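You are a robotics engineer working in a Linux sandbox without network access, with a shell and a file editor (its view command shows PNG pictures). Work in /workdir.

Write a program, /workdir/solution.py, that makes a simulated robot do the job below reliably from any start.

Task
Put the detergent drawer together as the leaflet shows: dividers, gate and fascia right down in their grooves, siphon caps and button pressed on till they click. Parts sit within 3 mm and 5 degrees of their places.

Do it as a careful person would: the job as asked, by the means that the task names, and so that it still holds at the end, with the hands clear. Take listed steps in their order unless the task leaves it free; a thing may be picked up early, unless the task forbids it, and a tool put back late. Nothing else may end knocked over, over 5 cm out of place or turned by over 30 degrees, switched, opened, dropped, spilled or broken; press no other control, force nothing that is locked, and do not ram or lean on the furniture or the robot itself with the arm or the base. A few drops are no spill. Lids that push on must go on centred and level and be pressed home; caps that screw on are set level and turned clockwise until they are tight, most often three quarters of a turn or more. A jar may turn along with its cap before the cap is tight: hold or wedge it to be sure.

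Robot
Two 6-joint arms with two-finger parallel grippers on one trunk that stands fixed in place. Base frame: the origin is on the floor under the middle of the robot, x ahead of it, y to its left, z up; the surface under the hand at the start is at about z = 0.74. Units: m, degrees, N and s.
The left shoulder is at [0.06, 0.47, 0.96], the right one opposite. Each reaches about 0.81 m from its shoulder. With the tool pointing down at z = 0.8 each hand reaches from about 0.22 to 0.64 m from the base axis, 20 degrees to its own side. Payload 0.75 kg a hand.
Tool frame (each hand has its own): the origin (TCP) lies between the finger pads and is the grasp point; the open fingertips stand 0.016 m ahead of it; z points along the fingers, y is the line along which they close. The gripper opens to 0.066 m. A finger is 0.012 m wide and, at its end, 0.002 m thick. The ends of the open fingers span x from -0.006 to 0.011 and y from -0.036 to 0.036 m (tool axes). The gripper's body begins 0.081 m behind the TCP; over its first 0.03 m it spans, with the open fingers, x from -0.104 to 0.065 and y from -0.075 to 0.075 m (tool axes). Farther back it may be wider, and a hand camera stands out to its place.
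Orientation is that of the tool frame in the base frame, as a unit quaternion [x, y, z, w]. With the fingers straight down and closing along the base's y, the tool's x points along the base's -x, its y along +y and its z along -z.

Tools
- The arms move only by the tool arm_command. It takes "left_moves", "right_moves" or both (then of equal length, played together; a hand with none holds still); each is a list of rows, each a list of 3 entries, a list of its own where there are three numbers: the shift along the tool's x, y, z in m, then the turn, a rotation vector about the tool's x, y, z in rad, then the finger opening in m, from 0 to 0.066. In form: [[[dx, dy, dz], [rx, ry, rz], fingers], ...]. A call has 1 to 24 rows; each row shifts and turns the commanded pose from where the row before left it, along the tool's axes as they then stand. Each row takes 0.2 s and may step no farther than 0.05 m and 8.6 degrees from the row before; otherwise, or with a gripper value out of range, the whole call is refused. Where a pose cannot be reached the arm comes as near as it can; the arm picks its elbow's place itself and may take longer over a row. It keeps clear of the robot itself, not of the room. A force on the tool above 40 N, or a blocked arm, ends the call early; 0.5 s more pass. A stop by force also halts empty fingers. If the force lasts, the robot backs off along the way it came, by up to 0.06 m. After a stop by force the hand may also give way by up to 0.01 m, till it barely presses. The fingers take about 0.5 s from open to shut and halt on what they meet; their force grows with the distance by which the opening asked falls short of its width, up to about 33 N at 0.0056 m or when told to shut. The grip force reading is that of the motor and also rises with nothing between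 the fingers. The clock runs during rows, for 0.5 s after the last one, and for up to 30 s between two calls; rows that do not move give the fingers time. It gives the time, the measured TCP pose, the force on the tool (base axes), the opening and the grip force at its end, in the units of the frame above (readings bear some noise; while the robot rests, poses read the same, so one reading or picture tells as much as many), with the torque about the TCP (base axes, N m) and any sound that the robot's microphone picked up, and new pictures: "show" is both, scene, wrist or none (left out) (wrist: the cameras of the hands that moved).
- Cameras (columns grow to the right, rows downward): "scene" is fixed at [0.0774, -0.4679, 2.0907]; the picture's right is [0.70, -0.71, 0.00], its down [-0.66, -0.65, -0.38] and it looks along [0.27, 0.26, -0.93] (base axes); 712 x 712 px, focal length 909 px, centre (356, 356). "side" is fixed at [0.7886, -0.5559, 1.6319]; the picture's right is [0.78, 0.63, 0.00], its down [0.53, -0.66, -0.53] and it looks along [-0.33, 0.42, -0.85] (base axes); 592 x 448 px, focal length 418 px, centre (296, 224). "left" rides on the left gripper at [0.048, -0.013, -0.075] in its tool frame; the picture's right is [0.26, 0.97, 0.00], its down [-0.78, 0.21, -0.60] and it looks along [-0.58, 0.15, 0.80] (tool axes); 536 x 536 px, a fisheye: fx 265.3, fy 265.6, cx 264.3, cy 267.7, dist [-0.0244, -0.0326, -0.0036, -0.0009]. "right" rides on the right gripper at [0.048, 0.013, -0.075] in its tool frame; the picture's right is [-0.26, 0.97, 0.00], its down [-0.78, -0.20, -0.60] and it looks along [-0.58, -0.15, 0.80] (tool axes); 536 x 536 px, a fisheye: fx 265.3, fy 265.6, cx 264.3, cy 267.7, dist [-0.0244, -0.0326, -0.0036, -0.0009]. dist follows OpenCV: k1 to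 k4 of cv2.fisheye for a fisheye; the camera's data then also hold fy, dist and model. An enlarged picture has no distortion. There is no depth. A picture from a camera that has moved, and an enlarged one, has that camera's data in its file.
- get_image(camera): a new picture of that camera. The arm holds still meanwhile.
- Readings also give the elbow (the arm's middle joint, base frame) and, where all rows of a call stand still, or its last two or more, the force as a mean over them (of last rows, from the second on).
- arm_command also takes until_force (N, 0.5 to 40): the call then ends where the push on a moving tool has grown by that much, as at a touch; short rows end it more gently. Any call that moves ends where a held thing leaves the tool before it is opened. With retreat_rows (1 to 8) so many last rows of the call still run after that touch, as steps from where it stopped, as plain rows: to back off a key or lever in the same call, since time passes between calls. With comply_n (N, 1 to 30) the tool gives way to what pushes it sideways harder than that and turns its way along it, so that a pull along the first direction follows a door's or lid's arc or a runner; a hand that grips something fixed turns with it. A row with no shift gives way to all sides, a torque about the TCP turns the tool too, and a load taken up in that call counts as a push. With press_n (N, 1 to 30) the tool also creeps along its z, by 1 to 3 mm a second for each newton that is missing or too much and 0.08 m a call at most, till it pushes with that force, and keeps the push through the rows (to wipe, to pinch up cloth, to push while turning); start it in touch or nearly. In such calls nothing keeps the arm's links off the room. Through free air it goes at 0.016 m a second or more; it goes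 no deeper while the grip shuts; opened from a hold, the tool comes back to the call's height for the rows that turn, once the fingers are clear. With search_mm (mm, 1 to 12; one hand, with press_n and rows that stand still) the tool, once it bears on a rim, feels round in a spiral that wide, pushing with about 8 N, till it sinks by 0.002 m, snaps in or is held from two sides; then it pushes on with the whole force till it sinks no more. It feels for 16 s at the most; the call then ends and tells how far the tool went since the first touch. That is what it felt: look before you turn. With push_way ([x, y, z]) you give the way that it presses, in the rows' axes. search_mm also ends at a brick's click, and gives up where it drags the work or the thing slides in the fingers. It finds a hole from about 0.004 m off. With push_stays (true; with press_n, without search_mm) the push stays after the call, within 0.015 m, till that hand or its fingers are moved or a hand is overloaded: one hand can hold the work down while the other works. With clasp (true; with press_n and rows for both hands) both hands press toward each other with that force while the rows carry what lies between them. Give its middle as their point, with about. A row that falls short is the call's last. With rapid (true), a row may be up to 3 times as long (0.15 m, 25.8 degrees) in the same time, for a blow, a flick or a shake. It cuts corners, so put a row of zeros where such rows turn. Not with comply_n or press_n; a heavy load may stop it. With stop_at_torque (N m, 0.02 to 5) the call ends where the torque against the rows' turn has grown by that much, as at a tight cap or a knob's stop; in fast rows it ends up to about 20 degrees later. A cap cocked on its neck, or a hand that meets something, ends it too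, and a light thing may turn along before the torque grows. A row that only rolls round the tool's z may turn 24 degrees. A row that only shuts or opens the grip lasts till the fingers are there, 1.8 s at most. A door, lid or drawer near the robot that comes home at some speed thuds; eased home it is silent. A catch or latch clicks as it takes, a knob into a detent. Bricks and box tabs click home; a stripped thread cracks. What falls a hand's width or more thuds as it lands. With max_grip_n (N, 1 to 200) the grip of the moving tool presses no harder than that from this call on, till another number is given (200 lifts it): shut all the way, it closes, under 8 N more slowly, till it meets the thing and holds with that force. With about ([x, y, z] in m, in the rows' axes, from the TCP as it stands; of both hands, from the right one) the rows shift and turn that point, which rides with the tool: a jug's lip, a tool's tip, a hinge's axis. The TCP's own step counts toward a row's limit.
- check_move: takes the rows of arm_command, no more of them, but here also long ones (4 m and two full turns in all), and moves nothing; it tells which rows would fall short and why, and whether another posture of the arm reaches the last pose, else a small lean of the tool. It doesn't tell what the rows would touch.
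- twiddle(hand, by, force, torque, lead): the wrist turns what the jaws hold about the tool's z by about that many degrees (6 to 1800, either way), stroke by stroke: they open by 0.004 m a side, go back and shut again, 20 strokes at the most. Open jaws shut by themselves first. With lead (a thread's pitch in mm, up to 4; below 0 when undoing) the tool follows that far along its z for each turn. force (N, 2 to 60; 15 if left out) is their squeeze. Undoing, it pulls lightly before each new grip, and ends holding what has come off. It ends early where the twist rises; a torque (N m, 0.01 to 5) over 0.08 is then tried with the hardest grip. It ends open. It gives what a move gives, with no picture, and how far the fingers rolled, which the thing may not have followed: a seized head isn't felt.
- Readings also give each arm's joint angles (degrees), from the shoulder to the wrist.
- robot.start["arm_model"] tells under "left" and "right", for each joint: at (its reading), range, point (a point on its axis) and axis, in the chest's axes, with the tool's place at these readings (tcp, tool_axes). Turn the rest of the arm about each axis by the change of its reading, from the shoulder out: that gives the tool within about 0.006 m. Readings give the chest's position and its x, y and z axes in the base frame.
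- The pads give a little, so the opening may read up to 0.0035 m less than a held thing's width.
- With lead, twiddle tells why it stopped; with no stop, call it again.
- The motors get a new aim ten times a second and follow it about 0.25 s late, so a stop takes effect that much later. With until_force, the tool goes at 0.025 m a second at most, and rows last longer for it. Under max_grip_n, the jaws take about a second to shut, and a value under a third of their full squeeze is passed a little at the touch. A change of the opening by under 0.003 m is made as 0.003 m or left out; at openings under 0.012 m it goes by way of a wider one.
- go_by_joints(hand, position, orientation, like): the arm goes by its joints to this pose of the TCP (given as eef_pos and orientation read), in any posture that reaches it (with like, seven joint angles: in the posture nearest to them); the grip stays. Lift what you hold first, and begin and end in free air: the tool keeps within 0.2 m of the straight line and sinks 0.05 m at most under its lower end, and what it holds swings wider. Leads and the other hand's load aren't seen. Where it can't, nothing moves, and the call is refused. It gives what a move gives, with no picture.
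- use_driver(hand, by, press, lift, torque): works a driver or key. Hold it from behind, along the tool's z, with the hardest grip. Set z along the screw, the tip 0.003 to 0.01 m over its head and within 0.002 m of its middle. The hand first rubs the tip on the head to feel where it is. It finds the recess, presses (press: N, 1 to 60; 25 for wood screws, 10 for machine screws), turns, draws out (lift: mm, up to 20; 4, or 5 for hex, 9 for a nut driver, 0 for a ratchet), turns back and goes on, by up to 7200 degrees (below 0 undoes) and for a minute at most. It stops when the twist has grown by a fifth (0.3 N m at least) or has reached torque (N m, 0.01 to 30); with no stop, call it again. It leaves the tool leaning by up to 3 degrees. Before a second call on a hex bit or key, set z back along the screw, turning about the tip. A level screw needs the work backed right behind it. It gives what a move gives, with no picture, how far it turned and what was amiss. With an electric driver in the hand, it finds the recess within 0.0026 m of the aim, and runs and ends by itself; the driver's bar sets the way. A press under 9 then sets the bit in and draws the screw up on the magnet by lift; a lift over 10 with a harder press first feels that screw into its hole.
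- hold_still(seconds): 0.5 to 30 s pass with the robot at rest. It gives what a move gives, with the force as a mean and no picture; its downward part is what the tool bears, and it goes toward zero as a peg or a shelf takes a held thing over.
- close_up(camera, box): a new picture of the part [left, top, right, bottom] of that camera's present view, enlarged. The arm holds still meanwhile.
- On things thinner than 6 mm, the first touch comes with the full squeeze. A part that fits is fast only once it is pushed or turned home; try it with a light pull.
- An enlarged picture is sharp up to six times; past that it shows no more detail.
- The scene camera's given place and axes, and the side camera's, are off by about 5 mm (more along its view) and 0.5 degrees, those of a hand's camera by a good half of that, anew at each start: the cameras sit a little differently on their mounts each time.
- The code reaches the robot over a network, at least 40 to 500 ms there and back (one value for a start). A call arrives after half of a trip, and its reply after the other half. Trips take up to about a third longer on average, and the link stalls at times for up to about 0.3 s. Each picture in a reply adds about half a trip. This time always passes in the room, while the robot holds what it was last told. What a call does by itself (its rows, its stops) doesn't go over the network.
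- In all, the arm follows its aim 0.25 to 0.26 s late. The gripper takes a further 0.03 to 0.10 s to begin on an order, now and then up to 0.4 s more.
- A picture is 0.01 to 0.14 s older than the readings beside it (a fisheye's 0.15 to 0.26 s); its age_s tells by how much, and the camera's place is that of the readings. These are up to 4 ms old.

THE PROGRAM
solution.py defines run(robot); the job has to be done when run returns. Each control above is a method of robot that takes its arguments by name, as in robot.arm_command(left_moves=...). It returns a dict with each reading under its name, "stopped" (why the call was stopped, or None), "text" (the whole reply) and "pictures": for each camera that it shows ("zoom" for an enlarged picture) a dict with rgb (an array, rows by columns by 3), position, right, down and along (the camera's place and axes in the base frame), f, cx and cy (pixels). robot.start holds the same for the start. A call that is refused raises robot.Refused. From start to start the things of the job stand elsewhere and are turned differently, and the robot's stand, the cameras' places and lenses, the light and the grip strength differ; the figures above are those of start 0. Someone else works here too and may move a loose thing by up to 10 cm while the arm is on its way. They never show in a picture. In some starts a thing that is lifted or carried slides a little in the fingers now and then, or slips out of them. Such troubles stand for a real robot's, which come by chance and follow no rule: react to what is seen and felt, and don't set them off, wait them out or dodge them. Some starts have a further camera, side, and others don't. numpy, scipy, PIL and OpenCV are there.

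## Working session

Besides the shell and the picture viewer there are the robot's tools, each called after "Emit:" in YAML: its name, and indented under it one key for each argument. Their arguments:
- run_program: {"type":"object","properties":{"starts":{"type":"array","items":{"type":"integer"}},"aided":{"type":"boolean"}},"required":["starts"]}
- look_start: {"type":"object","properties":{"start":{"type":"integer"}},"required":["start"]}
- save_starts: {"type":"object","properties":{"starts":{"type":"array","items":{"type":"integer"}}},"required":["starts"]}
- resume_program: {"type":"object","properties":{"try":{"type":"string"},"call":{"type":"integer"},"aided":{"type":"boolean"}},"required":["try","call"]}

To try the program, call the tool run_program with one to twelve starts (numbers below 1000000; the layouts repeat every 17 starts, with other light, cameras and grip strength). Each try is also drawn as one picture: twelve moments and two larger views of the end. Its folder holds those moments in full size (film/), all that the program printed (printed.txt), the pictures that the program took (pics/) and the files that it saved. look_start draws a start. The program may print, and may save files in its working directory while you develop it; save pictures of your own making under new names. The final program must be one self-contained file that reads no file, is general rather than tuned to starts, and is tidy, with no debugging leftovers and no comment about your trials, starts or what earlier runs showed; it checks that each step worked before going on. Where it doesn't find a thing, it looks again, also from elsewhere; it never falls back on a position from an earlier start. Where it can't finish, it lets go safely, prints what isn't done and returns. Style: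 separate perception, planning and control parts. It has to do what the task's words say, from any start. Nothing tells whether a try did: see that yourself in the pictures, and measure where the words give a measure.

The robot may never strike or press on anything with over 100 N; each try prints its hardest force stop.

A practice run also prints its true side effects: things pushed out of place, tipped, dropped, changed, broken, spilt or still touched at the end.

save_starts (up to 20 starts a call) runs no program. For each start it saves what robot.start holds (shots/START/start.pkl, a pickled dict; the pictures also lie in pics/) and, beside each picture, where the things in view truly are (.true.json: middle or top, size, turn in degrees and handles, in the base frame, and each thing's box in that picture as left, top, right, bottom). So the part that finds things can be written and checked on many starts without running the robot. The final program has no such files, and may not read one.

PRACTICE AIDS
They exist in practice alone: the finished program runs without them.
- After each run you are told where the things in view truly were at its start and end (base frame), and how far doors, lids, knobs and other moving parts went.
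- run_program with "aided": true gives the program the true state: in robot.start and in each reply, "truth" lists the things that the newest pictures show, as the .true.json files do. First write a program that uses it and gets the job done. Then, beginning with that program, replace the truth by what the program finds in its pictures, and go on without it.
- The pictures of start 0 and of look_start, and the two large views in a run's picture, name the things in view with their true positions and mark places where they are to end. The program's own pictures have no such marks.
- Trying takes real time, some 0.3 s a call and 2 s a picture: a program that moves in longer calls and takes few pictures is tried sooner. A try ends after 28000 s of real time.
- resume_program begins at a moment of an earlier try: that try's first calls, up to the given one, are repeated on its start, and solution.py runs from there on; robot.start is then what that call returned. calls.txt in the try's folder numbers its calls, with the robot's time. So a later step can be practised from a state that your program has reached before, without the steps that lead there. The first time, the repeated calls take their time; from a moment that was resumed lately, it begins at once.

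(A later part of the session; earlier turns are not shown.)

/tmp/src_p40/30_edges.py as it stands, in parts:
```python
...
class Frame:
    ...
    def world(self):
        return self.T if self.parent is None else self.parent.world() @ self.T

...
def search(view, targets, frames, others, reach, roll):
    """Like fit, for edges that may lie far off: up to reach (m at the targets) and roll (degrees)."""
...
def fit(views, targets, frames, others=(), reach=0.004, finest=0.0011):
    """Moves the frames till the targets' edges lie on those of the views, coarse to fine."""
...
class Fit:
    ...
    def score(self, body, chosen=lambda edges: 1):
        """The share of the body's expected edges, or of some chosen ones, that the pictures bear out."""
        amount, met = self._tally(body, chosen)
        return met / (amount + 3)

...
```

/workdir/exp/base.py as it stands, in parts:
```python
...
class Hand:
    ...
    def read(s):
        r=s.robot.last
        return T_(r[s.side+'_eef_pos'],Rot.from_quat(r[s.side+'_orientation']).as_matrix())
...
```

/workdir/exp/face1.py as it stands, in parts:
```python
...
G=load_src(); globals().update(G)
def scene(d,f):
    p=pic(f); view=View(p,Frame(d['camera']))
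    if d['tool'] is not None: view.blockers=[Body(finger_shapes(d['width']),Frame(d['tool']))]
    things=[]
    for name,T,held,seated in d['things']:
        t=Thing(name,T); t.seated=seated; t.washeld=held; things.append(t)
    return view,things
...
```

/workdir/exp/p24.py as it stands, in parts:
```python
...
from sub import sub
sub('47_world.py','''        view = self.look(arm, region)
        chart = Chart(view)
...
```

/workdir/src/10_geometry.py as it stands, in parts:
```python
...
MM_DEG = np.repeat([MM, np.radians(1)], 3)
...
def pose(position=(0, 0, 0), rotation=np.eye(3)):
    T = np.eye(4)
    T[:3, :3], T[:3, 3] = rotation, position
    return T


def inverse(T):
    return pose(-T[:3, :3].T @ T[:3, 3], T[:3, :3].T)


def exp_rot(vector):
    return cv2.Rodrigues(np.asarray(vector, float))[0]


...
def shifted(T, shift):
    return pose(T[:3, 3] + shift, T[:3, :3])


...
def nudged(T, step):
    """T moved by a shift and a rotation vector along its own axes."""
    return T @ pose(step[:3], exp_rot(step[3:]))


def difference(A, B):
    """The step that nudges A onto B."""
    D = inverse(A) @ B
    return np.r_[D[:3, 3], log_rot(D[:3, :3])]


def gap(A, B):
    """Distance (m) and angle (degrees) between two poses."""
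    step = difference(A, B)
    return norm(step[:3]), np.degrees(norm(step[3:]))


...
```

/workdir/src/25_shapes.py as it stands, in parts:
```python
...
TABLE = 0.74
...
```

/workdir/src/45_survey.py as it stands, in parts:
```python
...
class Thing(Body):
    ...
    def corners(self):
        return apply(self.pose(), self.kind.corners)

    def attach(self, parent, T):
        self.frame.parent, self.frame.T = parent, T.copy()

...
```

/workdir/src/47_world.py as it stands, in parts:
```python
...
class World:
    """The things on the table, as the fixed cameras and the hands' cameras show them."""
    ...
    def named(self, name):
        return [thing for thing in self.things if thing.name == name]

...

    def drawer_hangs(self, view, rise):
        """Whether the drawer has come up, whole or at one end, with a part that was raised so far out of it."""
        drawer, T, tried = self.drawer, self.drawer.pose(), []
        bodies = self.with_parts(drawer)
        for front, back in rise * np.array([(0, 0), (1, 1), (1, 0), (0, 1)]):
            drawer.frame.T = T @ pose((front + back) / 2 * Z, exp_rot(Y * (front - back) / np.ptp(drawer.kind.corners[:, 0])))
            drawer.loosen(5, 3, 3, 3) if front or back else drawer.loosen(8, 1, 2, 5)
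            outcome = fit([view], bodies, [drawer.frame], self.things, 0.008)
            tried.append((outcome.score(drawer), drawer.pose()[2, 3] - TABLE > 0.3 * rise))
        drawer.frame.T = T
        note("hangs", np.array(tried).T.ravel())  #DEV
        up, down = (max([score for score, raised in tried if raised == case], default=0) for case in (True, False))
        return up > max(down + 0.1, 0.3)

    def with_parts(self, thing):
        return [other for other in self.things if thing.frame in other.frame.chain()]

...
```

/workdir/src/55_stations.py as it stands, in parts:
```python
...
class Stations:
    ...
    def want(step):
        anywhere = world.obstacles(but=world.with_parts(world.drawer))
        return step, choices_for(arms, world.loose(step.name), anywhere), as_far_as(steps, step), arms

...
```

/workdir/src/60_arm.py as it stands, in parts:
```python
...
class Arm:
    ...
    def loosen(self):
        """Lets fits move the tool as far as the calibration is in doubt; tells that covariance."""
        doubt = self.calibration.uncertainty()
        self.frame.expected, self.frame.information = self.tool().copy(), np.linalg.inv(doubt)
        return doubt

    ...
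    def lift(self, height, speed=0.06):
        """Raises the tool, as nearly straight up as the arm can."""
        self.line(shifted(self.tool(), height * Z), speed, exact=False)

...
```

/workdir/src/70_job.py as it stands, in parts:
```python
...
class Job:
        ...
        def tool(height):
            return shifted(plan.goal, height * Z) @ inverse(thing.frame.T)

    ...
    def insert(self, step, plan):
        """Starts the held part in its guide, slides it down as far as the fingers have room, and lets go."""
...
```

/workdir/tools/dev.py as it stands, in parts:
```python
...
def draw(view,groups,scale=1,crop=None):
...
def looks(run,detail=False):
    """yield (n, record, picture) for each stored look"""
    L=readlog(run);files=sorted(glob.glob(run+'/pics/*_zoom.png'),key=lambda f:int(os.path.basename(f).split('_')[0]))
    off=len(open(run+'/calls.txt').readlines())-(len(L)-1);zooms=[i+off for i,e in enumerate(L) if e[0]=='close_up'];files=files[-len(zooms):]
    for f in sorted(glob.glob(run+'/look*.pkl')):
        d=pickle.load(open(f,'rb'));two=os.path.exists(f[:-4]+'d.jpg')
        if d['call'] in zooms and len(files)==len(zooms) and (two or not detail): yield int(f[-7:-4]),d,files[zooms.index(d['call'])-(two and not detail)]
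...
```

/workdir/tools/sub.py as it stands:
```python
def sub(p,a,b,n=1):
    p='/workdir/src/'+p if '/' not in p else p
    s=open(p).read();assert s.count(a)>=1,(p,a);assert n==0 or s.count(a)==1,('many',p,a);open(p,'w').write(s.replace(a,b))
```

```bash
cd /workdir && cat src/70_job.py
```

```text
# ======================================================================================
# Control: the job
# ======================================================================================

class Job:
    def __init__(self, robot):
        self.robot, self.world = robot, World(robot)
        self.arms = [Arm(robot, "left"), Arm(robot, "right")]
        self.arms[0].partner, self.arms[1].partner = self.arms[::-1]
        self.steps, self.upset = leaflet_steps(), False

    # ---- getting about ----

    def go(self, arm, goal):
        """Takes one tool to a pose, with the other one out of the way."""
        if goal is not arm.rest:
            self.park(arm.partner)
        relief, arm.bound_for = Relief(self.world.obstacles()), goal
        goal = shifted(goal, Z * np.clip(relief.rise(goal[None], arm.opening, 4)[0] + 0.006, 0, 0.1))
        arm.trim = np.zeros(6)
        arm.follow(plan_way(arm, goal, relief), exact=False)

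    def park(self, arm):
        if gap(arm.tool(), arm.rest)[0] > 0.04:
            self.go(arm, arm.rest)

    def find_mount(self, arm):
        views, widths = [], []
        for opening in (0.02, 0.045):
            arm.grip(opening)
            views.append(arm.camera.view(apply(arm.tool(), box((-0.02, 0.02), (-0.035, 0.035), (0, 0.02))), arm.width))
            widths.append(arm.width)
        arm.camera.find_mount(views, widths)

    def see(self, arm, points, thing, **options):
        """Looks, and makes sure that a thing is there."""
        clear = 0.18 if thing.name == "button" else 0.28
        views = self.world.look(arm, points, **options)
        if thing.score < clear and "sought" not in options:
            views = self.world.look(arm, points, sought=thing, **options)
        if thing.score < clear:
            raise Trouble("the %s is not where it was" % thing.name)
        return views

    def post_watcher(self, holder):
        """Brings the free hand to where it sees the held part from the side; tells whether it got there."""
        watcher, drawer = holder.partner, self.world.drawer
        way = not watcher.holds and plan_side_view(watcher, holder, Relief(self.world.obstacles()))
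        if not way:
            return False
        watcher.opening = WIDEST
        try:
            watcher.follow(way)
        except Trouble:
            note("watcher stopped")  #DEV
            self.free_hand(watcher)
            return False
        self.world.look(watcher, drawer.corners())
        return drawer.score > 0.35

    # ---- taking and letting go ----

    def inspect(self, plan):
        """Has a close look at what is to be taken."""
        arm, thing = plan.arm, plan.thing
        arm.grip(WIDEST)
        self.go(arm, shifted(thing.pose() @ plan.grip, 0.07 * Z))
        region = cube(apply(thing.pose(), plan.grip[:3, 3]), 0.07)
        if thing.name in ("cap", "button"):
            self.world.look(arm, region, sought=thing)
            region = cube(thing.middle(), 0.035)
        self.see(arm, region, thing, sought=thing, doubted=True)
        if thing.name == "cap" and thing.lies():
            self.see_ends(arm, thing)
        thing.square_up()

    def see_ends(self, arm, cap):
        """Looks at a lying cap from beyond either end till it is clear which one is open."""
        for tool in plan_end_views(arm, cap):
            if cap.certainty < 0.7:
                self.go(arm, tool)
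                self.world.look(arm, cube(cap.middle(), 0.06), cap.corners(), sought=cap, doubted=True)

    def take(self, plan):
        """Shuts the fingers on a thing, unless a last look shows that it lies otherwise; tells whether it did."""
        arm, thing, world = plan.arm, plan.thing, self.world
        note("take", thing.name, arm.side, round(plan.quality, 2), "lean", lean(thing.pose() @ plan.grip).round(), plan.grip[:3, 3] / MM, plan.width, plan.room)  #DEV

        def grip(height=0.0):
            return shifted(thing.pose() @ plan.grip, height * Z)

        def lies_otherwise(**options):
            expected = grip()
            self.see(arm, cube(apply(grip(), FINGERTIP), 0.035), thing, **options)
            return not close_to(expected, grip(), 0.02, 15)

        if not close_to(arm.tool(), grip(0.07), 0.015, 5):
            self.go(arm, grip(0.07))
        arm.grip(plan.width + plan.room)
        arm.line(grip(0.028))
        doubted = thing.score < 0.45 or thing.name in ("button", "fascia")
        if lies_otherwise(sought=thing, doubted=doubted) or Relief(world.obstacles()).hand_rise(grip()[None], 0) > 0:
            note("lies otherwise")  #DEV
            arm.lift(0.045)
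            return False
        clear = max(thing.corners()[:, 2].max() - apply(grip(), FINGERTIP)[2], 0.004) + 0.004
        arm.aim(grip(min(clear, 0.018)), -Z, FINGERTIP, 0.8)
        if lies_otherwise():
            note("lies otherwise")  #DEV
            arm.lift(0.06)
            return False
        if not self.lower_fingers(arm, grip()):
            raise Trouble("the fingers do not get to the %s" % thing.name)
        arm.grip(0)
        note("gripped", difference(arm.tool() @ pose(FINGERTIP), grip() @ pose(FINGERTIP))[:3] / MM, arm.width)  #DEV
        if not arm.has(plan.width):
            arm.grip(plan.width + plan.room)
            raise Trouble("the fingers missed the %s" % thing.name)
        thing.grip, thing.may_seat, thing.astray = plan.grip, plan.seats, False
        arm.holds, arm.held_width = thing, plan.width
        thing.as_gripped = thing.between_pads(inverse(arm.tool()) @ thing.pose())
        thing.attach(arm.frame, thing.as_gripped)
        return True

    @staticmethod
    def lower_fingers(arm, goal):
        """Brings the open fingers down to a pose, or onto the floor just above it; tells whether they got there."""
        trim, height, short = arm.trim, 0.0, 0.0
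        for tries in range(8):
            miss = arm.aim(shifted(goal, height * Z), -Z, FINGERTIP, 0.6)
            if np.abs(miss @ goal[:3, :3]).max() < (1.1 + tries / 6) * MM or norm(miss) > 0.005 and norm(arm.force()) > 18:
                break
            if short > 0.0015 and -miss[2] > 0.75 * short:
                arm.trim, height, short = trim, height - miss[2], 0.0
                note("floor", height / MM)  #DEV
                if height > 0.0045:
                    return False
            else:
                short = -miss[2]
        return norm(miss) < 0.004

    def pick_up(self, plan):
        arm, thing = plan.arm, plan.thing
        if not self.take(plan):
            return False
        arm.lift(0.04, 0.04)
        self.world.look(arm, cube(thing.middle(), 0.06), thing.corners(), sought=thing, aloft=True)
        if not arm.has(plan.width):
            raise Trouble("the %s slipped from the fingers" % thing.name)
        return True

    def let_go(self, arm, parent=None):
        """Opens the fingers and lifts them off; what they held is then fixed to the parent frame."""
        thing = arm.holds
        T = thing.pose() if parent is None else inverse(parent.world()) @ thing.pose()
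        thing.attach(parent, T)
        thing.grip, arm.holds = None, None
        arm.grip(arm.held_width + ROOM_TO_LEAVE)
        arm.lift(0.035)

    def draw_out(self, arm):
        """Lifts the held part out of the drawer; tells whether it came free. If it is wedged, both go down again."""
        start, drawer = arm.tool(), self.world.drawer
        rise = max(drawer.corners()[:, 2].max() - arm.holds.corners()[:, 2].min(), 0) + 0.02
        arm.lift(rise, 0.03)
        if not self.world.drawer_hangs(arm.view(drawer.corners()), rise):
            return True
        arm.line(start, 0.02)
        return False

    # ---- the three kinds of move ----

    def slide(self, plan):
        """Slides the drawer along the table."""
        arm, drawer = plan.arm, plan.thing
        note("slide to", plan.goal[:2, 3], heading(plan.goal[:3, 0]), len(plan.way))  #DEV
        if not self.take(plan):
            return
        start = drawer.pose()
        tools = [shifted(T, 0.0015 * Z) @ inverse(drawer.frame.T) for T in [start] + plan.way[1:]]
        arm.follow([arm.calibration.joints_for(between(a, b, share)) for a, b in zip(tools, tools[1:]) for share in (1 / 3, 2 / 3, 1)])
        self.let_go(arm)
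        drawer.frame.T = flat_pose(*drawer.pose()[:2, 3], TABLE, heading(drawer.pose()[:3, 0]))
        arm.grip(WIDEST)
        self.see(arm, drawer.corners(), drawer, sought=drawer)
        note("slid to", drawer.pose()[:2, 3], heading(drawer.pose()[:3, 0]))  #DEV

    def set_down(self, plan):
        """Puts the held part on the table, to take it anew."""
        arm, thing, world = plan.arm, plan.thing, self.world
        note("set down at", plan.goal[:3, 3], plan.goal[2, :3])  #DEV

        def tool(height):
            return shifted(plan.goal, height * Z) @ inverse(thing.frame.T)

        self.go(arm, tool(0.03))
        world.look(arm, cube(thing.middle() - 0.03 * Z, 0.1), thing.corners(), sought=thing, aloft=True)
        if gap(arm.tool(), tool(0.03))[1] > 60:
            raise Trouble("the %s is the other way round" % thing.name)
        arm.aim(tool(0.006), -Z, FINGERTIP, 0.9)
        arm.aim(tool(-0.001), -Z, FINGERTIP, 0.0, back=0.009)
        self.let_go(arm)
        thing.frame.T = come_to_rest(thing.kind, turned(thing.pose(), level(thing.pose()), thing.middle()), slabs(world.things))
        arm.grip(WIDEST)
        self.see(arm, cube(thing.middle(), 0.1), thing, sought=thing, doubted=True)
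        thing.square_up()

    def insert(self, step, plan):
        """Starts the held part in its guide, slides it down as far as the fingers have room, and lets go."""
        arm, thing, drawer = plan.arm, plan.thing, self.world.drawer
        entry = Entry(step, plan, drawer)

        def look(**options):
            views = self.see(arm, entry.region(), drawer, detail=entry.detail(), **options)
            if watched and entry.depth() < 0.01:
                self.world.watch(arm.partner, thing, views[-1])
            note("rel", (entry.feet_from(entry.goal) - step.entry * Z).ravel() / MM, round(entry.off_line(), 1))  #DEV
            if not arm.has(arm.held_width):
                raise Trouble("the %s slipped from the fingers" % thing.name)

        step.goal = entry.goal
        for each in self.arms:
            each.heard_click = False
        self.go(arm, entry.tool_aloft())
        checkpoint(self, "hover", plan=plan)  #DEV
        watched = False
        for attempt in range(8):
            if attempt < 2 and step.tries and not watched:
                watched = self.post_watcher(arm)
            step.tries += 1
            look(sought=drawer, aloft=not watched)
            thing.may_seat &= gap(thing.frame.T, thing.as_gripped)[1] < 25
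            if not thing.may_seat:
                raise Trouble("the %s is not the right way round in the fingers" % thing.name)
            note("try", step.tries, entry.approach.low / MM, watched)  #DEV
            self.line_up(arm, entry, look)
            if self.enter(arm, entry, look) and self.descend(arm, entry, look) or not self.draw_out(arm):
                break
            entry.vary()
            arm.line(entry.tool_aloft(), exact=False)
        else:
            thing.may_seat = not step.clicks
            raise Trouble("the %s does not enter its guide" % step.name)
        self.let_go(arm, drawer.frame)
        thing.frame.T, thing.seated, step.thing = step.goal, True, thing
        self.park(arm.partner)
        checkpoint(self, "released", plan=plan)  #DEV

    @staticmethod
    def line_up(arm, entry, look):
        """Comes at the guide anew till the part stands just before it, and in line with it."""
        pivot = apply(entry.thing.frame.T, entry.feet.mean(0))
        arm.aim(entry.tool_before(0.009), entry.way(), pivot, 0.9)
        look()
        for tries in range(14):
            arm.aim(entry.tool_before(0.003 / -entry.approach.way[2]), entry.way(), pivot, 0.45)
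            if entry.off_line() < 1 + tries / 14:
                look()
                if entry.off_line() < 1.15 + tries / 14:
                    return

    @staticmethod
    def enter(arm, entry, look):
        """Goes on into the mouth of the guide; tells whether the part is in it."""
        arm.advance(entry.way() * (entry.feet_from(entry.mouth)[0, 2] + entry.approach.depth) / -entry.approach.way[2])
        look(sought=entry.drawer)
        for least in (-0.001, 0.0025, 0.0035):
            if entry.depth() < 0.0015 and entry.depths().max() > least and not entry.tips_over():
                arm.advance(-0.003 * Z)
                look()
        return entry.depth() > 0.0015 and entry.in_guide() and not entry.hangs()

    def descend(self, arm, entry, look):
        """Slides the part down as far as the fingers have room; tells whether it may be let go."""
        step, around = entry.step, Relief(self.world.obstacles())
        rise = max(around.rise(entry.tool_for(entry.goal)[None], arm.held_width + room, 2)[0] for room in (0, ROOM_TO_LEAVE))
        rise = np.clip(rise, step.rests_at + 0.0005, step.release)
        note("down", rise)  #DEV
        if step.clicks:
            arm.advance(Z * min(rise + entry.depth() - step.entry, 0))
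            look()  #DEV
            return True
        arm.line(entry.tool_for(shifted(entry.goal, rise * Z)), 0.02)
        look(sought=entry.drawer)
        return entry.depth() > min(0.012, 0.3 * step.entry) and entry.in_guide()

    # ---- making sure ----

    def off_seat(self, arm, thing, seat):
        """Looks at a part in the drawer; tells how far it is from its seat: sideways and at its highest corner."""
        drawer, thing.frame.T = self.world.drawer, seat
        self.see(arm, cube(thing.middle(), 0.06), drawer, sought=drawer, checked=thing)
        moves = apply(thing.frame.T, thing.kind.corners) - apply(seat, thing.kind.corners)
        note("off seat", thing.name, round(thing.score, 2), moves.mean(0) / MM, moves[:, 2].max() / MM)  #DEV
        return norm(moves.mean(0)[:2]), moves[:, 2].max()

    def clicked(self):
        return any(arm.heard_click for arm in self.arms)

    def press(self, step):
        """Pushes a part down with the shut fingertips, harder till it is home; tells the arm, and whether it is."""
        world, thing = self.world, step.thing

        def top():
            return apply(thing.pose(), thing.kind.top)

        def over(height):
            return shifted(tool, top() + height * Z - apply(tool, FINGERTIP))

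        arm, tool = plan_press(self.arms, thing, Relief(world.obstacles()))
        self.go(arm, over(0.035))
        arm.grip(0)
        self.off_seat(arm, thing, step.goal)
        arm.aim(over(0.012), -Z, FINGERTIP, 0.8)
        self.see(arm, cube(top(), 0.05), world.drawer)
        for tries in range(6):
            arm.aim(over(0.004), -Z, FINGERTIP, 0.6)
            if norm((apply(arm.tool(), FINGERTIP) - top())[:2]) < (1.3 + tries / 3) * MM:
                break
        before = apply(arm.tool(), FINGERTIP)  #DEV
        for force in (9, 16, 23, 30) if step.clicks else (6, 12, 18):
            arm.press(force, 2)
            proud = (apply(arm.tool(), FINGERTIP) - apply(world.drawer.pose() @ step.goal, thing.kind.top))[2]
            note("pressed", force, lean(tool).round(), (apply(arm.tool(), FINGERTIP) - before) / MM, arm.force(), "proud", round(proud / MM, 1))  #DEV
            home = self.clicked() if step.clicks else proud < 0.004
            if home:
                break
        arm.advance(0.05 * Z, 0.05)
        arm.anchor()
        arm.line(over(0.035), exact=False)
        return arm, home

    def secure(self, arm, step):
        """Checks the part that was put in, and presses it home if it needs that.

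        Seen from above, a plate's height is known only roughly; in doubt it is pressed and felt.
        """
        felt_home = False
        for tries in range(3):
            if tries or not arm:
                arm, felt_home = self.press(step)
            aside, above = self.off_seat(arm, step.thing, step.goal)
            looks_home = step.thing.score > 0.2 and aside < 0.002 and above < max(0.002, 0.16 * step.entry * felt_home)
            if self.clicked() if step.clicks else looks_home:
                step.thing.frame.T, step.done = step.goal, True
                return
        raise Trouble("the %s is not right down" % step.name)

    def look_in_seat(self, step):
        """A part that was lost over its guide may have dropped into it."""
        world, thing = self.world, Thing(step.name, step.goal)
        thing.attach(world.drawer.frame, step.goal)
        thing.seated = True
        others = [t for t in world.things if t.seated or t.name != step.name or norm((t.middle() - thing.middle())[:2]) > 0.03]
        arm, tool = plan_press(self.arms, thing, Relief(world.obstacles()))
        arm.grip(WIDEST)
        self.go(arm, shifted(tool, 0.04 * Z))
        before, world.things = world.things, others + [thing]
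        try:
            if self.off_seat(arm, thing, step.goal)[0] < 0.002 and thing.score > 0.35:
                step.thing = thing
        finally:
            if not step.thing:
                world.things = before
        step.goal = step.thing and step.goal

    # ---- the whole ----

    def do(self, step):
        """Gets a step's part into the drawer, sliding that or setting the part down on the way if need be."""
        done = []
        while len(done) < 10:
            what, plan = plan_next(self.world, self.arms, self.steps, step, done)
            done.append(what)
            if what == "slide":
                self.inspect(plan)
                self.slide(plan)
                continue
            if not plan.arm.holds:
                self.inspect(plan)
                aim = step if what == "seat" else None
                plan = plan_again(self.world, plan, aim)
                plan = plan and self.pick_up(plan) and plan_again(self.world, plan, aim)
            if plan and what != "seat":
                self.set_down(plan)
            elif plan:
                self.insert(step, plan)
                self.secure(plan.arm, step)
                checkpoint(self, "done " + step.name)  #DEV
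                return
        raise Trouble("the %s does not get to its place" % step.name)

    def make_sure_of(self, name):
        """Sees to it that a loose part of this name is known; looks again, more closely and from elsewhere."""
        world, parts = self.world, [step.name for step in self.steps]

        if not world.loose(name):
            self.start_afresh(zoom=5)
        for arm, tool in plan_search(world, self.arms) if not world.loose(name) else ():
            arm.grip(WIDEST)
            self.go(arm, tool)
            world.search_from(arm, parts)
            if world.loose(name):
                break
        if not world.loose(name):
            raise Trouble("the %s is nowhere to be seen" % name)

    def prepare(self):
        for arm in self.arms:
            arm.anchor()
            self.find_mount(arm)
            self.park(arm)
        self.world.survey([step.name for step in self.steps])

    def free_hand(self, arm):
        """After a mishap: lifts a hand clear; it keeps a part that it still holds."""
        if not arm.anchored:
            arm.anchor()
        thing = arm.holds
        if thing and (thing.name == "drawer" or not arm.has(arm.held_width)
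                      or self.world.in_drawer(thing) and not self.draw_out(arm)):
            self.let_go(arm)
        elif not thing and arm.width > arm.opening + 0.0007:
            arm.grip(arm.width + ROOM_TO_LEAVE)
        if apply(arm.tool(), FINGERTIP)[2] < TABLE + 0.12:
            arm.lift(0.06, 0.04)
        self.park(arm)

    def start_afresh(self, zoom=3):
        for arm in sorted(self.arms, key=lambda arm: -arm.tool()[2, 3]):
            self.free_hand(arm)
        self.world.survey([step.name for step in self.steps], zoom)

    def put_away(self):
        """Sets down whatever part is in a hand."""
        for arm in self.arms:
            if arm.holds:
                plan = plan_putting_away(self.world, arm)
                self.set_down(plan)

    def persist(self, action, tries):
        """Tries an action till it goes through, starting afresh after each mishap; tells whether it did."""
        for attempt in range(tries):
            try:
                if self.upset:
                    self.start_afresh(zoom=3 + attempt // 2 % 2)
                self.upset = False
                action()
                return True
            except Exception as trouble:
                if not isinstance(trouble, Trouble): note(__import__("traceback").format_exc())  #DEV
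                note("TROUBLE", trouble)  #DEV
                print(trouble)
                self.upset = True
                for arm in self.arms:
                    arm.snags += [arm.bound_for] * (arm.bound_for is not arm.rest)
                    arm.bound_for = arm.rest
                checkpoint(self, "trouble")  #DEV
        return False

    def carry_out(self, step):
        if step.goal is not None and not step.thing and not any(arm.holds for arm in self.arms):
            self.look_in_seat(step)
        if step.thing:
            plan = step.name == "fascia" and plan_freeing(self.world, self.arms, step)
            if plan:
                self.inspect(plan)
                self.slide(plan)
            self.secure(None, step)
        else:
            self.make_sure_of(step.name)
            self.do(step)

    def run(self):
        self.persist(self.prepare, 3)
        checkpoint(self, "surveyed")  #DEV
        self.carry_on()

    def carry_on(self):
        for step in self.steps:
            if not step.done and not self.persist(lambda: self.carry_out(step), 9):
                break
        self.persist(self.put_away, 3)
        self.persist(self.start_afresh, 2)
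        missing = [step.name for step in self.steps if not step.done]
        print("Not done: " + ", ".join(missing) if missing else "The drawer is put together.")
```

```bash
cd /workdir && cat exp/face1.py; cat tools/n.sh; tools/n.sh 055_start147 40 90 | cut -c1-220
```

```text
import sys; sys.path.insert(0,'/workdir/tools')
from dev import *
G=load_src(); globals().update(G)
def scene(d,f):
    p=pic(f); view=View(p,Frame(d['camera']))
    if d['tool'] is not None: view.blockers=[Body(finger_shapes(d['width']),Frame(d['tool']))]
    things=[]
    for name,T,held,seated in d['things']:
        t=Thing(name,T); t.seated=seated; t.washeld=held; things.append(t)
    return view,things
if __name__=='__main__':
  ims=[]
  for run,ns in (('053_start138',(125,126,127)),('053_start140',(120,121,122))):
    for n,d,f in looks('/workdir/runs/'+run):
        if n not in ns: continue
        view,things=scene(d,f); t=[t for t in things if t.name=='fascia'][0]
        T=t.pose(); R=rivals(t,things,view.frame.world()[:3,3]); print(run,n,len(R))
        for P in [T]+R:
            t.frame.T=P; t.loosen(8,3,1,8)
            o=fit([view],[t],[t.frame],things,0.003)
            print('   ',difference(T,P)/MM_DEG,difference(P,t.frame.T)/MM_DEG,'amount %.0f merit %.1f score %.2f'%(o.amount(t),o.merit(t),o.score(t)))
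            if n in(125,121) : ims.append(draw(view,o.groups,1.5))
  cv2.imwrite('/workdir/view/a.png',np.hstack([cv2.resize(i,(640,640)) for i in ims[:4]]))
#!/bin/bash
# n.sh RUN FROM TO : condensed notes
awk -v a=${2:-0} -v b=${3:-99999} '{c=substr($1,2)+0; if($1 ~ /^\[[0-9]/){k=(c>=a&&c<=b)} if(k)print}' /workdir/runs/$1/notes.txt | grep -v "${X:-  aim\|find\| look \|in hand\|checkpoint [^t]\|mount\|cap end\|survey}" | sed 's/np.float64//g; s/  */ /g; s/\([0-9]\.[0-9][0-9][0-9]\)[0-9]*/\1/g' | cut -c1-${W:-170}
[46 94s] next long divider -2.1 -2.1 best -1.1
[50 132s] faces [0.44 0.61] -0.07 0.0
[50 132s] take long divider right -2.08 lean 23.0 [58.09 0. 42.54] 0.003 0.013
[57 147s] gripped [-0.11 -0.63 -1.12] 0.001
[63 160s] rel [-7.42 -3.05 29.98 -7.37 -4.27 34.31] 12.0
[63 160s] try 1 [111.5 0. 0. ] False
[65 164s] rel [-6.59 -0.07 6.83 -6.51 -0.59 12.68] 0.8
[70 173s] rel [-2.88 0.16 2.96 -2.8 0.41 9.14] 1.1
[72 176s] rel [ 0.01 0.05 -5.74 0.17 0.25 2.72] 1.2
[74 179s] rel [-0.03 0.06 -6.81 0.15 0.11 2.19] 1.8
[76 181s] rel [-0.04 0.06 -7.54 0.16 0.03 1.89] 2.2
[78 182s] rel [-0.1 0.06 -8.84 0.15 -0.26 1.51] 3.0
[81 187s] TROUBLE the drawer is not where it was
[81 187s] checkpoint trouble
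```

```bash
cd /workdir && sed -n '/^\[62 /,/^\[90 /p' runs/055_start147/notes.txt | cut -c1-260 | head -70; cat tools/v.sh; tools/v.sh 055_start147 3 560 9 14 15; cat src/60_arm.py
```

```text
[62 160s] checkpoint hover
[63 160s]   in hand [0. 0. 0. 0. 0. 0.]
[63 160s] look 8 [-0.26  1.46  0.89  0.45  0.3  -0.26] drawe:0.56 divid:0.80 sipho:0.74 cover:0.59 cap:0.62 long :0.40 short:0.43 short:0.42
[63 160s] rel [-7.42 -3.05 29.98 -7.37 -4.27 34.31] 12.0
[63 160s] try 1 [111.5   0.    0. ] False
[64 164s]   aim [ 0.55  0.11  0.74 -0.1  -0.03 -0.11] [1.3 1.6 1.2]
[65 164s] look 9 [ 0.    0.16  0.19 -0.06  0.04 -0.04] drawe:0.52 divid:0.80 sipho:0.80 long :0.36 short:0.53
[65 164s] rel [-6.59 -0.07  6.83 -6.51 -0.59 12.68] 0.8
[66 167s]   aim [-1.22  0.79 -0.25 -0.14 -0.1   0.45] [1.6 1.9 2.3]
[67 169s]   aim [-1.15  0.38  0.51 -0.09  0.12  0.22] [1.4 2.3 2.4]
[68 171s]   aim [-1.49  0.7   0.21  0.09  0.01 -0.09] [0.5 2.  1.9]
[69 173s]   aim [ 1.38  0.18  0.43  0.29 -0.1   0.07] [1.  2.  2.4]
[70 173s] look 10 [-0.12 -0.16 -0.16 -0.04  0.01 -0.02] drawe:0.51 divid:0.82 sipho:0.75 long :0.35 short:0.47
[70 173s] rel [-2.88  0.16  2.96 -2.8   0.41  9.14] 1.1
[72 176s]   in hand [0. 0. 0. 0. 0. 0.]
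[72 176s] look 11 [ 0.06 -0.05 -0.02 -0.06  0.05  0.02] drawe:0.50 divid:0.81 sipho:0.81 long :0.39 short:0.43
[72 176s] rel [ 0.01  0.05 -5.74  0.17  0.25  2.72] 1.2
[74 179s] look 12 [ 0.03 -0.13 -0.03  0.01 -0.03 -0.05] drawe:0.49 divid:0.80 sipho:0.81 long :0.39 short:0.45
[74 179s] rel [-0.03  0.06 -6.81  0.15  0.11  2.19] 1.8
[76 181s] look 13 [ 0.09 -0.16  0.04  0.06  0.05  0.05] drawe:0.47 divid:0.81 sipho:0.81 long :0.37 short:0.39
[76 181s] rel [-0.04  0.06 -7.54  0.16  0.03  1.89] 2.2
[78 182s] look 14 [ 0.07 -0.03  0.1  -0.08 -0.    0.03] drawe:0.49 divid:0.82 sipho:0.78 long :0.40 short:0.39
[78 182s] rel [-0.1   0.06 -8.84  0.15 -0.26  1.51] 3.0
[81 187s]   in hand [0. 0. 0. 0. 0. 0.]
[81 187s] look 15 [ 0.7   0.37  0.33  0.05 -0.72  0.13] drawe:0.19 divid:0.82 sipho:0.70 long :0.36 short:0.60
[81 187s] TROUBLE the drawer is not where it was
[81 187s] checkpoint trouble
[97 200s] TROUBLE the drawer is not to be seen
[97 200s] checkpoint trouble
[111 200s] TROUBLE the drawer is not to be seen
[111 200s] checkpoint trouble
[119 200s] TROUBLE the drawer is not to be seen
[119 200s] checkpoint trouble
[127 200s] TROUBLE the drawer is not to be seen
[127 200s] checkpoint trouble
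[141 200s] TROUBLE the drawer is not to be seen
[141 200s] checkpoint trouble
[155 200s] TROUBLE the drawer is not to be seen
[155 200s] checkpoint trouble
[163 200s] TROUBLE the drawer is not to be seen
[163 200s] checkpoint trouble
[171 200s] TROUBLE the drawer is not to be seen
[171 200s] checkpoint trouble
[179 200s] TROUBLE the drawer is not to be seen
[179 200s] checkpoint trouble
[193 200s] TROUBLE the drawer is not to be seen
[193 200s] checkpoint trouble
[201 200s] TROUBLE the drawer is not to be seen
[201 200s] checkpoint trouble
[209 200s] TROUBLE the drawer is not to be seen
[209 200s] checkpoint trouble
#!/bin/bash
# v.sh RUN COLS SIZE n1 n2d ...
cd /workdir; r=$1; c=$2; s=$3; shift 3; rm -f view/a.png; f=""
for n in "$@"; do k=${n%d}; d=""; [ $k != $n ] && d=d; f="$f $(printf runs/$r/look%03d$d.jpg $k)"; done
python3 tools/mont.py view/a.png $c $s $f
# ======================================================================================
# Control: one arm
# ======================================================================================

class Arm:
    """Moves one tool to true poses, through its calibration and against its joints' friction."""

    def __init__(self, robot, side):
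        self.robot, self.side = robot, side
        start, model = robot.start, robot.start["arm_model"][side]
        self.kinematics = Kinematics(model, np.array(start["chest position"]))
        reading = pose(start[side + "_eef_pos"], Rotation.from_matrix(np.transpose(model["tool_axes"])).as_matrix())
        self.q = self.kinematics.solve(reading)
        self.calibration = Calibration(self.kinematics, self.q)
        self.frame = Frame(reading)
        self.camera = HandCamera(robot, side, self.frame, reading)
        self.command, self.anchored, self.reply = reading, False, start
        self.opening = self.width = min(start[side + "_width"], WIDEST)
        self.holds, self.held_width, self.heard_click, self.trim = None, 0.0, False, np.zeros(6)
        inward = rot(Z, -92 if side == "left" else 92)
        self.rest = pose(self.kinematics.shoulder + inward @ (0.25, 0, 0.11), inward @ DOWN)
        self.bound_for, self.snags, self.partner, self.ways = self.rest, [], None, np.zeros(6)

    def tool(self):
        return self.frame.T

    def view(self, points):
        view = self.camera.view(points, self.width)
        view.blockers.append(Body(hand_shapes(self.partner.width), self.partner.frame))
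        return view

    def loosen(self):
        """Lets fits move the tool as far as the calibration is in doubt; tells that covariance."""
        doubt = self.calibration.uncertainty()
        self.frame.expected, self.frame.information = self.tool().copy(), np.linalg.inv(doubt)
        return doubt

    def force(self):
        return np.array(self.reply.get(self.side + "_mean force", self.reply[self.side + "_wrist_force"]))

    def take_reading(self, reading):
        self.q = self.kinematics.solve(reading)
        self.calibration.move_to(self.q)
        self.frame.T = self.calibration.true_pose(self.q)

    def reading_for(self, T):
        return self.kinematics.forward(self.calibration.joints_for(T))

    def _read(self, reply):
        self.reply, self.width = reply, reply[self.side + "_width"]
        self.heard_click |= any(line.startswith("heard") and ("snap" in line or "click" in line)
                                for line in reply["text"].splitlines())
        if "heard" in reply["text"]: note("SOUND", [l for l in reply["text"].splitlines() if "heard" in l])  #DEV
        R = Rotation.from_quat(reply[self.side + "_orientation"]).as_matrix()
        self.take_reading(pose(reply[self.side + "_eef_pos"], R))

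    def _call(self, rows, **options):
        """Plays rows, and raises Trouble unless they ran to their end."""
        self._read(self.robot.arm_command(**{self.side + "_moves": rows}, **options))
        if self.reply["stopped"] or "out of reach" in self.reply["text"]:
            note("STOPPED", self.side, self.reply["stopped"], self.force(), [l for l in self.reply["text"].splitlines() if "reach" in l])  #DEV
            self.command, self.anchored = self.kinematics.forward(self.q), False
            raise Trouble("the %s arm was stopped: %s" % (self.side, self.reply["stopped"] or "out of reach"))

    def has(self, width):
        """Whether the shut fingers hold something about that wide."""
        return max(0.0007, width - 0.0045) < self.width < width + 0.003

    def send(self, commands, **options):
        """Takes the commanded pose through these poses, one a row as far as their steps allow."""
        rows, ends = [], [self.command]
        for goal in commands:
            start = ends[-1]
            distance, angle = gap(start, goal)
            count = int(max(distance / 0.048, angle / 8.3)) + 1
            for k in range(count):
                end = between(start, goal, (k + 1) / count)
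                step = np.round(difference(ends[-1], end), 4)
                rows.append([step[:3].tolist(), step[3:].tolist(), self.opening])
                ends.append(nudged(ends[-1], step))
        for first in range(0, len(rows), 24):
            self.command = ends[min(first + 24, len(rows))]
            self._call(rows[first:first + 24], **options)

    def grip(self, opening):
        self.opening = float(np.clip(opening, 0, WIDEST))
        self.send([self.command] * 2)

    def softness(self, q):
        """For each joint: how far it sags from its command, and how far friction makes it trail."""
        T, points, _ = self.kinematics.links(q)
        lever = norm((0.6 * points[3] + 0.4 * T[:3, 3] - points[0])[:2])
        return (np.radians([0, 2.5 * lever - 0.2, 0.5, 0, 0.05, 0]),
                np.radians([0.12, 1.3 * lever + 0.08, 0.4, 0.15, 0.15, 0.05]))

    def anchor(self):
        """Gives the arm its present pose as an absolute command, from which rows can be counted."""
        T = self.kinematics.forward(self.q - self.softness(self.q)[0])
        self._read(self.robot.go_by_joints(hand=self.side, position=T[:3, 3].tolist(),
                                           orientation=Rotation.from_matrix(T[:3, :3]).as_quat().tolist(),
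                                           like=self.reply[self.side + "_joint angles"]))
        self.command, self.anchored = T, True

    def can_follow(self, path):
        return self.kinematics.slack(np.array(path), 9).min() >= min(1.5, self.kinematics.slack(self.q, 9) - 1)

    def follow(self, path, ease=True, exact=True):
        """Goes through joint postures, one a row, and then eases the strain on the joints."""
        end, path = self.kinematics.forward(path[-1]), self.kinematics.drawn_in(path)
        if exact and not close_to(end, self.kinematics.forward(path[-1]), 0.001, 0.5):
            raise Trouble("the %s arm does not reach so far" % self.side)
        ways = np.clip(np.diff(np.vstack([self.q, path]), axis=0) * len(path) / np.radians(0.06), -1, 1)
        strained = [(self.q, 0.7 * ways[0]), *zip(path, ways)]
        if ease:
            strained += [strained[-1]] * 2 + [(path[-1], 0)]
        commands, self.ways = [], strained[-1][1]
        for q, way in strained:
            sag, drag = self.softness(q)
            commands.append(self.kinematics.forward(q - sag + way * drag))
        self.send(commands)

    def line(self, goal, speed=0.06, exact=True):
        """Takes the tool along a straight line, at about this speed."""
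        start = self.tool()
        distance, angle = gap(start, goal)
        count = int(max(distance, np.radians(angle) * 0.25) / (0.2 * speed)) + 1
        path = [self.calibration.joints_for(between(start, goal, (k + 1) / count)) for k in range(count)]
        self.follow(path, exact=exact)

    def lift(self, height, speed=0.06):
        """Raises the tool, as nearly straight up as the arm can."""
        self.line(shifted(self.tool(), height * Z), speed, exact=False)

    def aim(self, goal, way, point, gain, back=0.012):
        """Backs off, comes onto the goal along a way, and trims the next try by the miss of a point of the tool."""
        target = turned(shifted(goal, self.trim[:3]), exp_rot(self.trim[3:]), apply(goal, point) + self.trim[:3])
        distances = np.r_[back, np.linspace(back, 0, int(back / 0.003) + 1)]
        self.follow([self.calibration.joints_for(shifted(target, -d * way)) for d in distances], ease=False)
        miss = np.r_[apply(goal, point) - apply(self.tool(), point), log_rot(goal[:3, :3] @ self.tool()[:3, :3].T)]
        note("  aim", miss / MM_DEG, self.force())  #DEV
        self.trim = np.clip(self.trim + gain * miss, -6 * MM_DEG * (1, 1, 1, 0.3, 0.3, 0.3), 6 * MM_DEG * (1, 1, 1, 0.3, 0.3, 0.3))
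        return miss[:3]

    def as_read(self, shift):
        return self.reading_for(shifted(self.tool(), shift))[:3, 3] - self.reading_for(self.tool())[:3, 3]

    def advance(self, shift, speed=0.01):
        """Goes on by a shift, leaving the strain as it is in all joints that need not turn back."""
        turn = self.calibration.joints_for(shifted(self.tool(), shift)) - self.calibration.joints_for(self.tool())
        change = np.where(np.abs(turn) > np.radians(0.06), np.sign(turn) - self.ways, 0)
        start = nudged(self.command, self.kinematics.jacobian(self.q) @ (0.8 * change * self.softness(self.q)[1]))
        shift, self.ways = self.as_read(shift), self.ways + change
        count = int(norm(shift) / (0.2 * speed)) + 1
        self.send([shifted(start, shift * (k + 1) / count) for k in range(count)])

    def press(self, force, seconds):
        """Pushes straight down with this force."""
        way = self.as_read(-0.01 * Z)
        self.anchored = False
        self.send([self.command] * int(seconds / 0.2), press_n=force,
                  push_way=unit(way @ self.command[:3, :3]).tolist())
```

View /workdir/view/a.png

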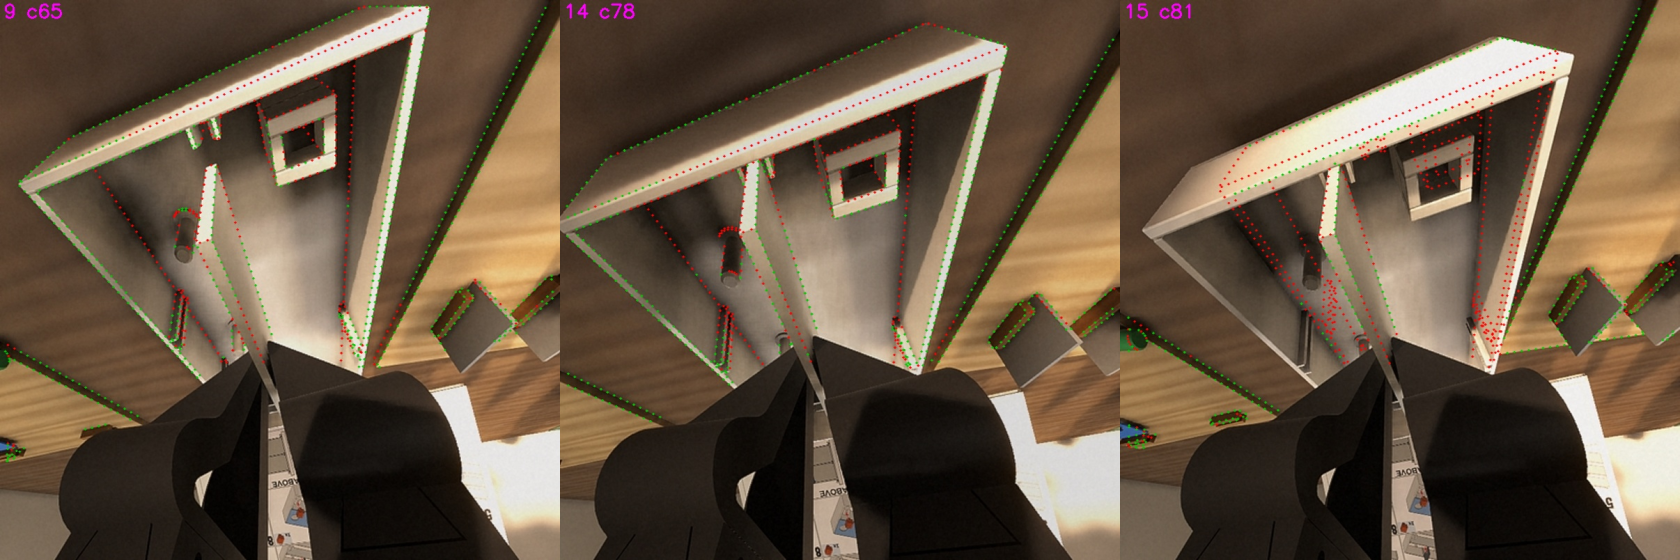

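```bash
cd /workdir && export OMP_NUM_THREADS=1 OPENBLAS_NUM_THREADS=1 && grep -n "^def search" -A32 src/30_edges.py && cat > exp/hang2.py <<'EOF'
import sys; sys.path.insert(0,'/workdir/exp')
from face1 import *
L={n:(d,f) for n,d,f in looks('/workdir/runs/055_start147')}
d14,d15=L[14][0],L[15][0]
D14=[T for name,T,h,s in d14['things'] if name=='drawer'][0]
move=d15['tool']@inverse(d14['tool'])
print('move',(move@D14)[:3,3]-D14[:3,3],gap(move@D14,D14))
ims=[]
for label,P in (('stay',D14),('carried',move@D14),('up',shifted(D14,0.038*Z))):
  for usesearch in (0,1):
    view,things=scene(*L[15]); D=[t for t in things if t.name=='drawer'][0]
    D.frame.T=P
    D.loosen(8,1,2,5) if label=='stay' else D.loosen(6,5,5,4)
    if usesearch: search(view,[D],[D.frame],things,0.012,6)
    o=fit([view],[D],[D.frame],things,0.008)
    print(label,usesearch,round(o.score(D),2),difference(P,D.frame.T)/MM_DEG, D.pose()[2,3]-TABLE)
    if usesearch: ims.append(draw(view,o.groups,1.5))
cv2.imwrite('/workdir/view/a.png',np.hstack([cv2.resize(i,(560,560)) for i in ims[:4]]))
EOF
python3 exp/hang2.py
```

```text
348:def search(view, targets, frames, others, reach, roll):
349-    """Like fit, for edges that may lie far off: up to reach (m at the targets) and roll (degrees)."""
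350-    groups = lay_out([view], targets, others, 11, 0)
351-    start, best = [frame.T for frame in frames], None
352-    if sum(len(g.points) for g in groups) < 6:
353-        return
354-    distance = np.median([norm(g.body.middle() - view.frame.world()[:3, 3]) for g in groups])
355-    matches, cell = sweep(view, groups, min(reach * view.f / distance, 250), roll)
356-    for moves in matches:
357-        for frame, T in zip(frames, start):
358-            frame.T = T
359-        for _ in range(4):
360-            improve(groups, frames, [((move * g.normal).sum(1) - g.offsets(), g.weight / (4 * cell) ** 2)
361-                                     for g, move in zip(groups, moves)])
362-        outcome = fit([view], targets, frames, others, 3 * cell * distance / view.f, 0.002)
363-        merit = sum(outcome.merit(target) for target in targets)
364-        if best is None or merit > best[0]:
365-            best = merit, [frame.T for frame in frames]
366-    for frame, T in zip(frames, best[1]):
367-        frame.T = T
368-
369-
370-def fit(views, targets, frames, others=(), reach=0.004, finest=0.0011):
371-    """Moves the frames till the targets' edges lie on those of the views, coarse to fine."""
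372-    reaches = [reach]
373-    while reaches[-1] > finest:
374-        reaches.append(reaches[-1] / 2.5)
375-    for r in reaches:
376-        groups = lay_out(views, targets, others, 7 if r == reaches[-1] else 11, r)
377-        information = settle(groups, frames, (0.5, 0.5, 0.4, 0.3, 0.25, 0.2, 0.15, 0.15))
378-    return Fit(groups, frames, information)
379-
380-
move [ 0.   -0.    0.03] (np.float64(0.030058620092926678), np.float64(1.1536701471399498))
stay 0 0.06 [-2.35 -3.23  1.24 -0.63  0.65  0.05] 0.001325671912999371
stay 1 0.17 [-8.13 -3.25  0.97  0.05 -0.15  0.2 ] 0.0010616750409294662
carried 0 0.53 [-0.2   0.92 -0.59  1.72  0.21  0.11] 0.029371703699240914
carried 1 0.53 [-0.2   0.92 -0.58  1.71  0.21  0.11] 0.02937382524516796
up 0 0.23 [-2.9  -2.68  0.16 -2.51  2.19  0.76] 0.03824295593557436
up 1 0.53 [-3.38  1.78 -8.7   2.11 -0.85 -0.03] 0.02938643247868844
```

```bash
cd /workdir && export OMP_NUM_THREADS=1 OPENBLAS_NUM_THREADS=1 && cat > exp/p46.py <<'EOF'
import sys; sys.path.insert(0,'/workdir/tools')
from sub import sub
sub('47_world.py','''    def drawer_hangs(self, view, rise):
        """Whether the drawer has come up, whole or at one end, with a part that was raised so far out of it."""
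        drawer, T, tried = self.drawer, self.drawer.pose(), []
        bodies = self.with_parts(drawer)
        for front, back in rise * np.array([(0, 0), (1, 1), (1, 0), (0, 1)]):
            drawer.frame.T = T @ pose((front + back) / 2 * Z, exp_rot(Y * (front - back) / np.ptp(drawer.kind.corners[:, 0])))
            drawer.loosen(5, 3, 3, 3) if front or back else drawer.loosen(8, 1, 2, 5)
            outcome = fit([view], bodies, [drawer.frame], self.things, 0.008)
''','''    def drawer_hangs(self, view, lift):
        """Whether the drawer has come up, whole or at one end, with a part that this motion drew out of it."""
        drawer, T, tried = self.drawer, self.drawer.pose(), []
        bodies, rise = self.with_parts(drawer), (lift @ T - T)[2, 3]
        slope = rise / np.ptp(drawer.kind.corners[:, 0])
        for guess in [T, lift @ T] + [T @ pose(rise / 2 * Z, exp_rot(way * slope * Y)) for way in (1, -1)]:
            drawer.frame.T = guess
            drawer.loosen(8, 1, 2, 5) if guess is T else drawer.loosen(6, 4, 4, 4)
            search(view, [drawer], [drawer.frame], self.things, 0.01, 5)
            outcome = fit([view], bodies, [drawer.frame], self.things, 0.004)
''')
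sub('70_job.py','''        rise = max(drawer.corners()[:, 2].max() - arm.holds.corners()[:, 2].min(), 0) + 0.02
        arm.lift(rise, 0.03)
        if not self.world.drawer_hangs(arm.view(drawer.corners()), rise):
''','''        arm.lift(max(drawer.corners()[:, 2].max() - arm.holds.corners()[:, 2].min(), 0) + 0.02, 0.03)
        if not self.world.drawer_hangs(arm.view(drawer.corners()), arm.tool() @ inverse(start)):
''')
EOF
python3 exp/p46.py && cat > exp/hang1.py <<'EOF'
import sys; sys.path.insert(0,'/workdir/exp')
from face1 import *
import re
part=int(sys.argv[1]); rng=np.random.default_rng(part); res=[]
def test(d,f,rise=0.028,noise=1,P=None):
    view,things=scene(d,f)
    W=World.__new__(World); W.things=things
    if not W.named('drawer'): return
    D=W.drawer
    if P is not None: D.frame.T=P
    for t in things:
        if t.seated: t.attach(D.frame,inverse(D.pose())@t.pose())
    view.frame.T=nudged(view.frame.T,noise*rng.normal(size=6)*MM_DEG*(1.2,1.2,1.2,.4,.4,.4))
    out=[]; G['note']=lambda *w: out.append(w[1])
    return W.drawer_hangs(view,pose(rise*Z)),out[0]
L={n:(d,f) for n,d,f in looks('/workdir/runs/055_start147')}
D14=[T for name,T,h,s in L[14][0]['things'] if name=='drawer'][0]
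for rise in (0.03,0.03,0.025,0.036): print('positive',test(*L[15],rise,1,D14))
for run in sorted(glob.glob('/workdir/runs/05[35]*_start*'))[part::2]:
    lines=open(run+'/notes.txt').read().split('\n'); want=set(); last=None
    for l in lines:
        m=re.search(r'\] look (\d+)',l)
        if m: last=int(m[1])
        if re.search(r'\] try \d+ .* False',l): want.add(last)
    for n,d,f in looks(run):
        if n in want:
            r=test(d,f)
            if r: res.append((r[1][1:4][r[1][5:]>0].max(initial=0)-r[1][:4][r[1][4:]==0].max(initial=0),run[-8:],n,r))
print(len(res))
for r in sorted(res,key=lambda r:-r[0])[:5]: print(r)
EOF
(time python3 exp/hang1.py 0 > /tmp/h0.txt 2>&1 &  python3 exp/hang1.py 1 > /tmp/h1.txt 2>&1; wait); cat /tmp/h0.txt /tmp/h1.txt
```

```text
positive (np.True_, array([0.17, 0.53, 0.09, 0.53, 0.  , 1.  , 1.  , 1.  ]))
positive (np.True_, array([0.08, 0.53, 0.07, 0.53, 0.  , 1.  , 1.  , 1.  ]))
positive (np.True_, array([0.18, 0.53, 0.2 , 0.53, 0.  , 1.  , 1.  , 1.  ]))
positive (np.True_, array([0.17, 0.53, 0.08, 0.21, 0.  , 1.  , 1.  , 1.  ]))
74
(np.float64(-0.007303281222268976), 'start150', 46, (np.False_, array([0.68, 0.7 , 0.71, 0.7 , 0.  , 1.  , 0.  , 0.  ])))
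(np.float64(-0.019031841247787784), 'start140', 124, (np.False_, array([0.61, 0.59, 0.61, 0.59, 0.  , 1.  , 0.  , 0.  ])))
(np.float64(-0.02383135090530797), 'start142', 137, (np.False_, array([0.6 , 0.58, 0.49, 0.52, 0.  , 1.  , 1.  , 1.  ])))
(np.float64(-0.033817591988272944), 'start140', 34, (np.False_, array([0.62, 0.57, 0.59, 0.57, 0.  , 1.  , 1.  , 0.  ])))
(np.float64(-0.035072863912862684), 'start148', 129, (np.False_, array([0.65, 0.61, 0.65, 0.65, 0.  , 1.  , 0.  , 0.  ])))
positive (np.True_, array([0.08, 0.32, 0.07, 0.53, 0.  , 1.  , 1.  , 1.  ]))
positive (np.True_, array([0.17, 0.53, 0.07, 0.53, 0.  , 1.  , 1.  , 1.  ]))
positive (np.True_, array([0.19, 0.53, 0.15, 0.53, 0.  , 1.  , 1.  , 1.  ]))
positive (np.True_, array([0.17, 0.53, 0.17, 0.41, 0.  , 1.  , 1.  , 1.  ]))
64
(np.float64(0.12411357422033131), 'start151', 39, (np.True_, array([0.71, 0.84, 0.73, 0.72, 0.  , 1.  , 1.  , 1.  ])))
(np.float64(0.01762496644702527), 'start143', 139, (np.False_, array([0.73, 0.75, 0.73, 0.65, 0.  , 1.  , 0.  , 0.  ])))
(np.float64(0.007119449772826414), 'start139', 45, (np.False_, array([0.69, 0.7 , 0.68, 0.69, 0.  , 1.  , 1.  , 1.  ])))
(np.float64(-0.03240645315156865), 'start145', 119, (np.False_, array([0.68, 0.65, 0.68, 0.63, 0.  , 1.  , 0.  , 0.  ])))
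(np.float64(-0.03447093359718223), 'start145', 35, (np.False_, array([0.74, 0.68, 0.71, 0.73, 0.  , 1.  , 1.  , 0.  ])))
real	1m11.220s
user	1m9.132s
sys	0m1.178s
```

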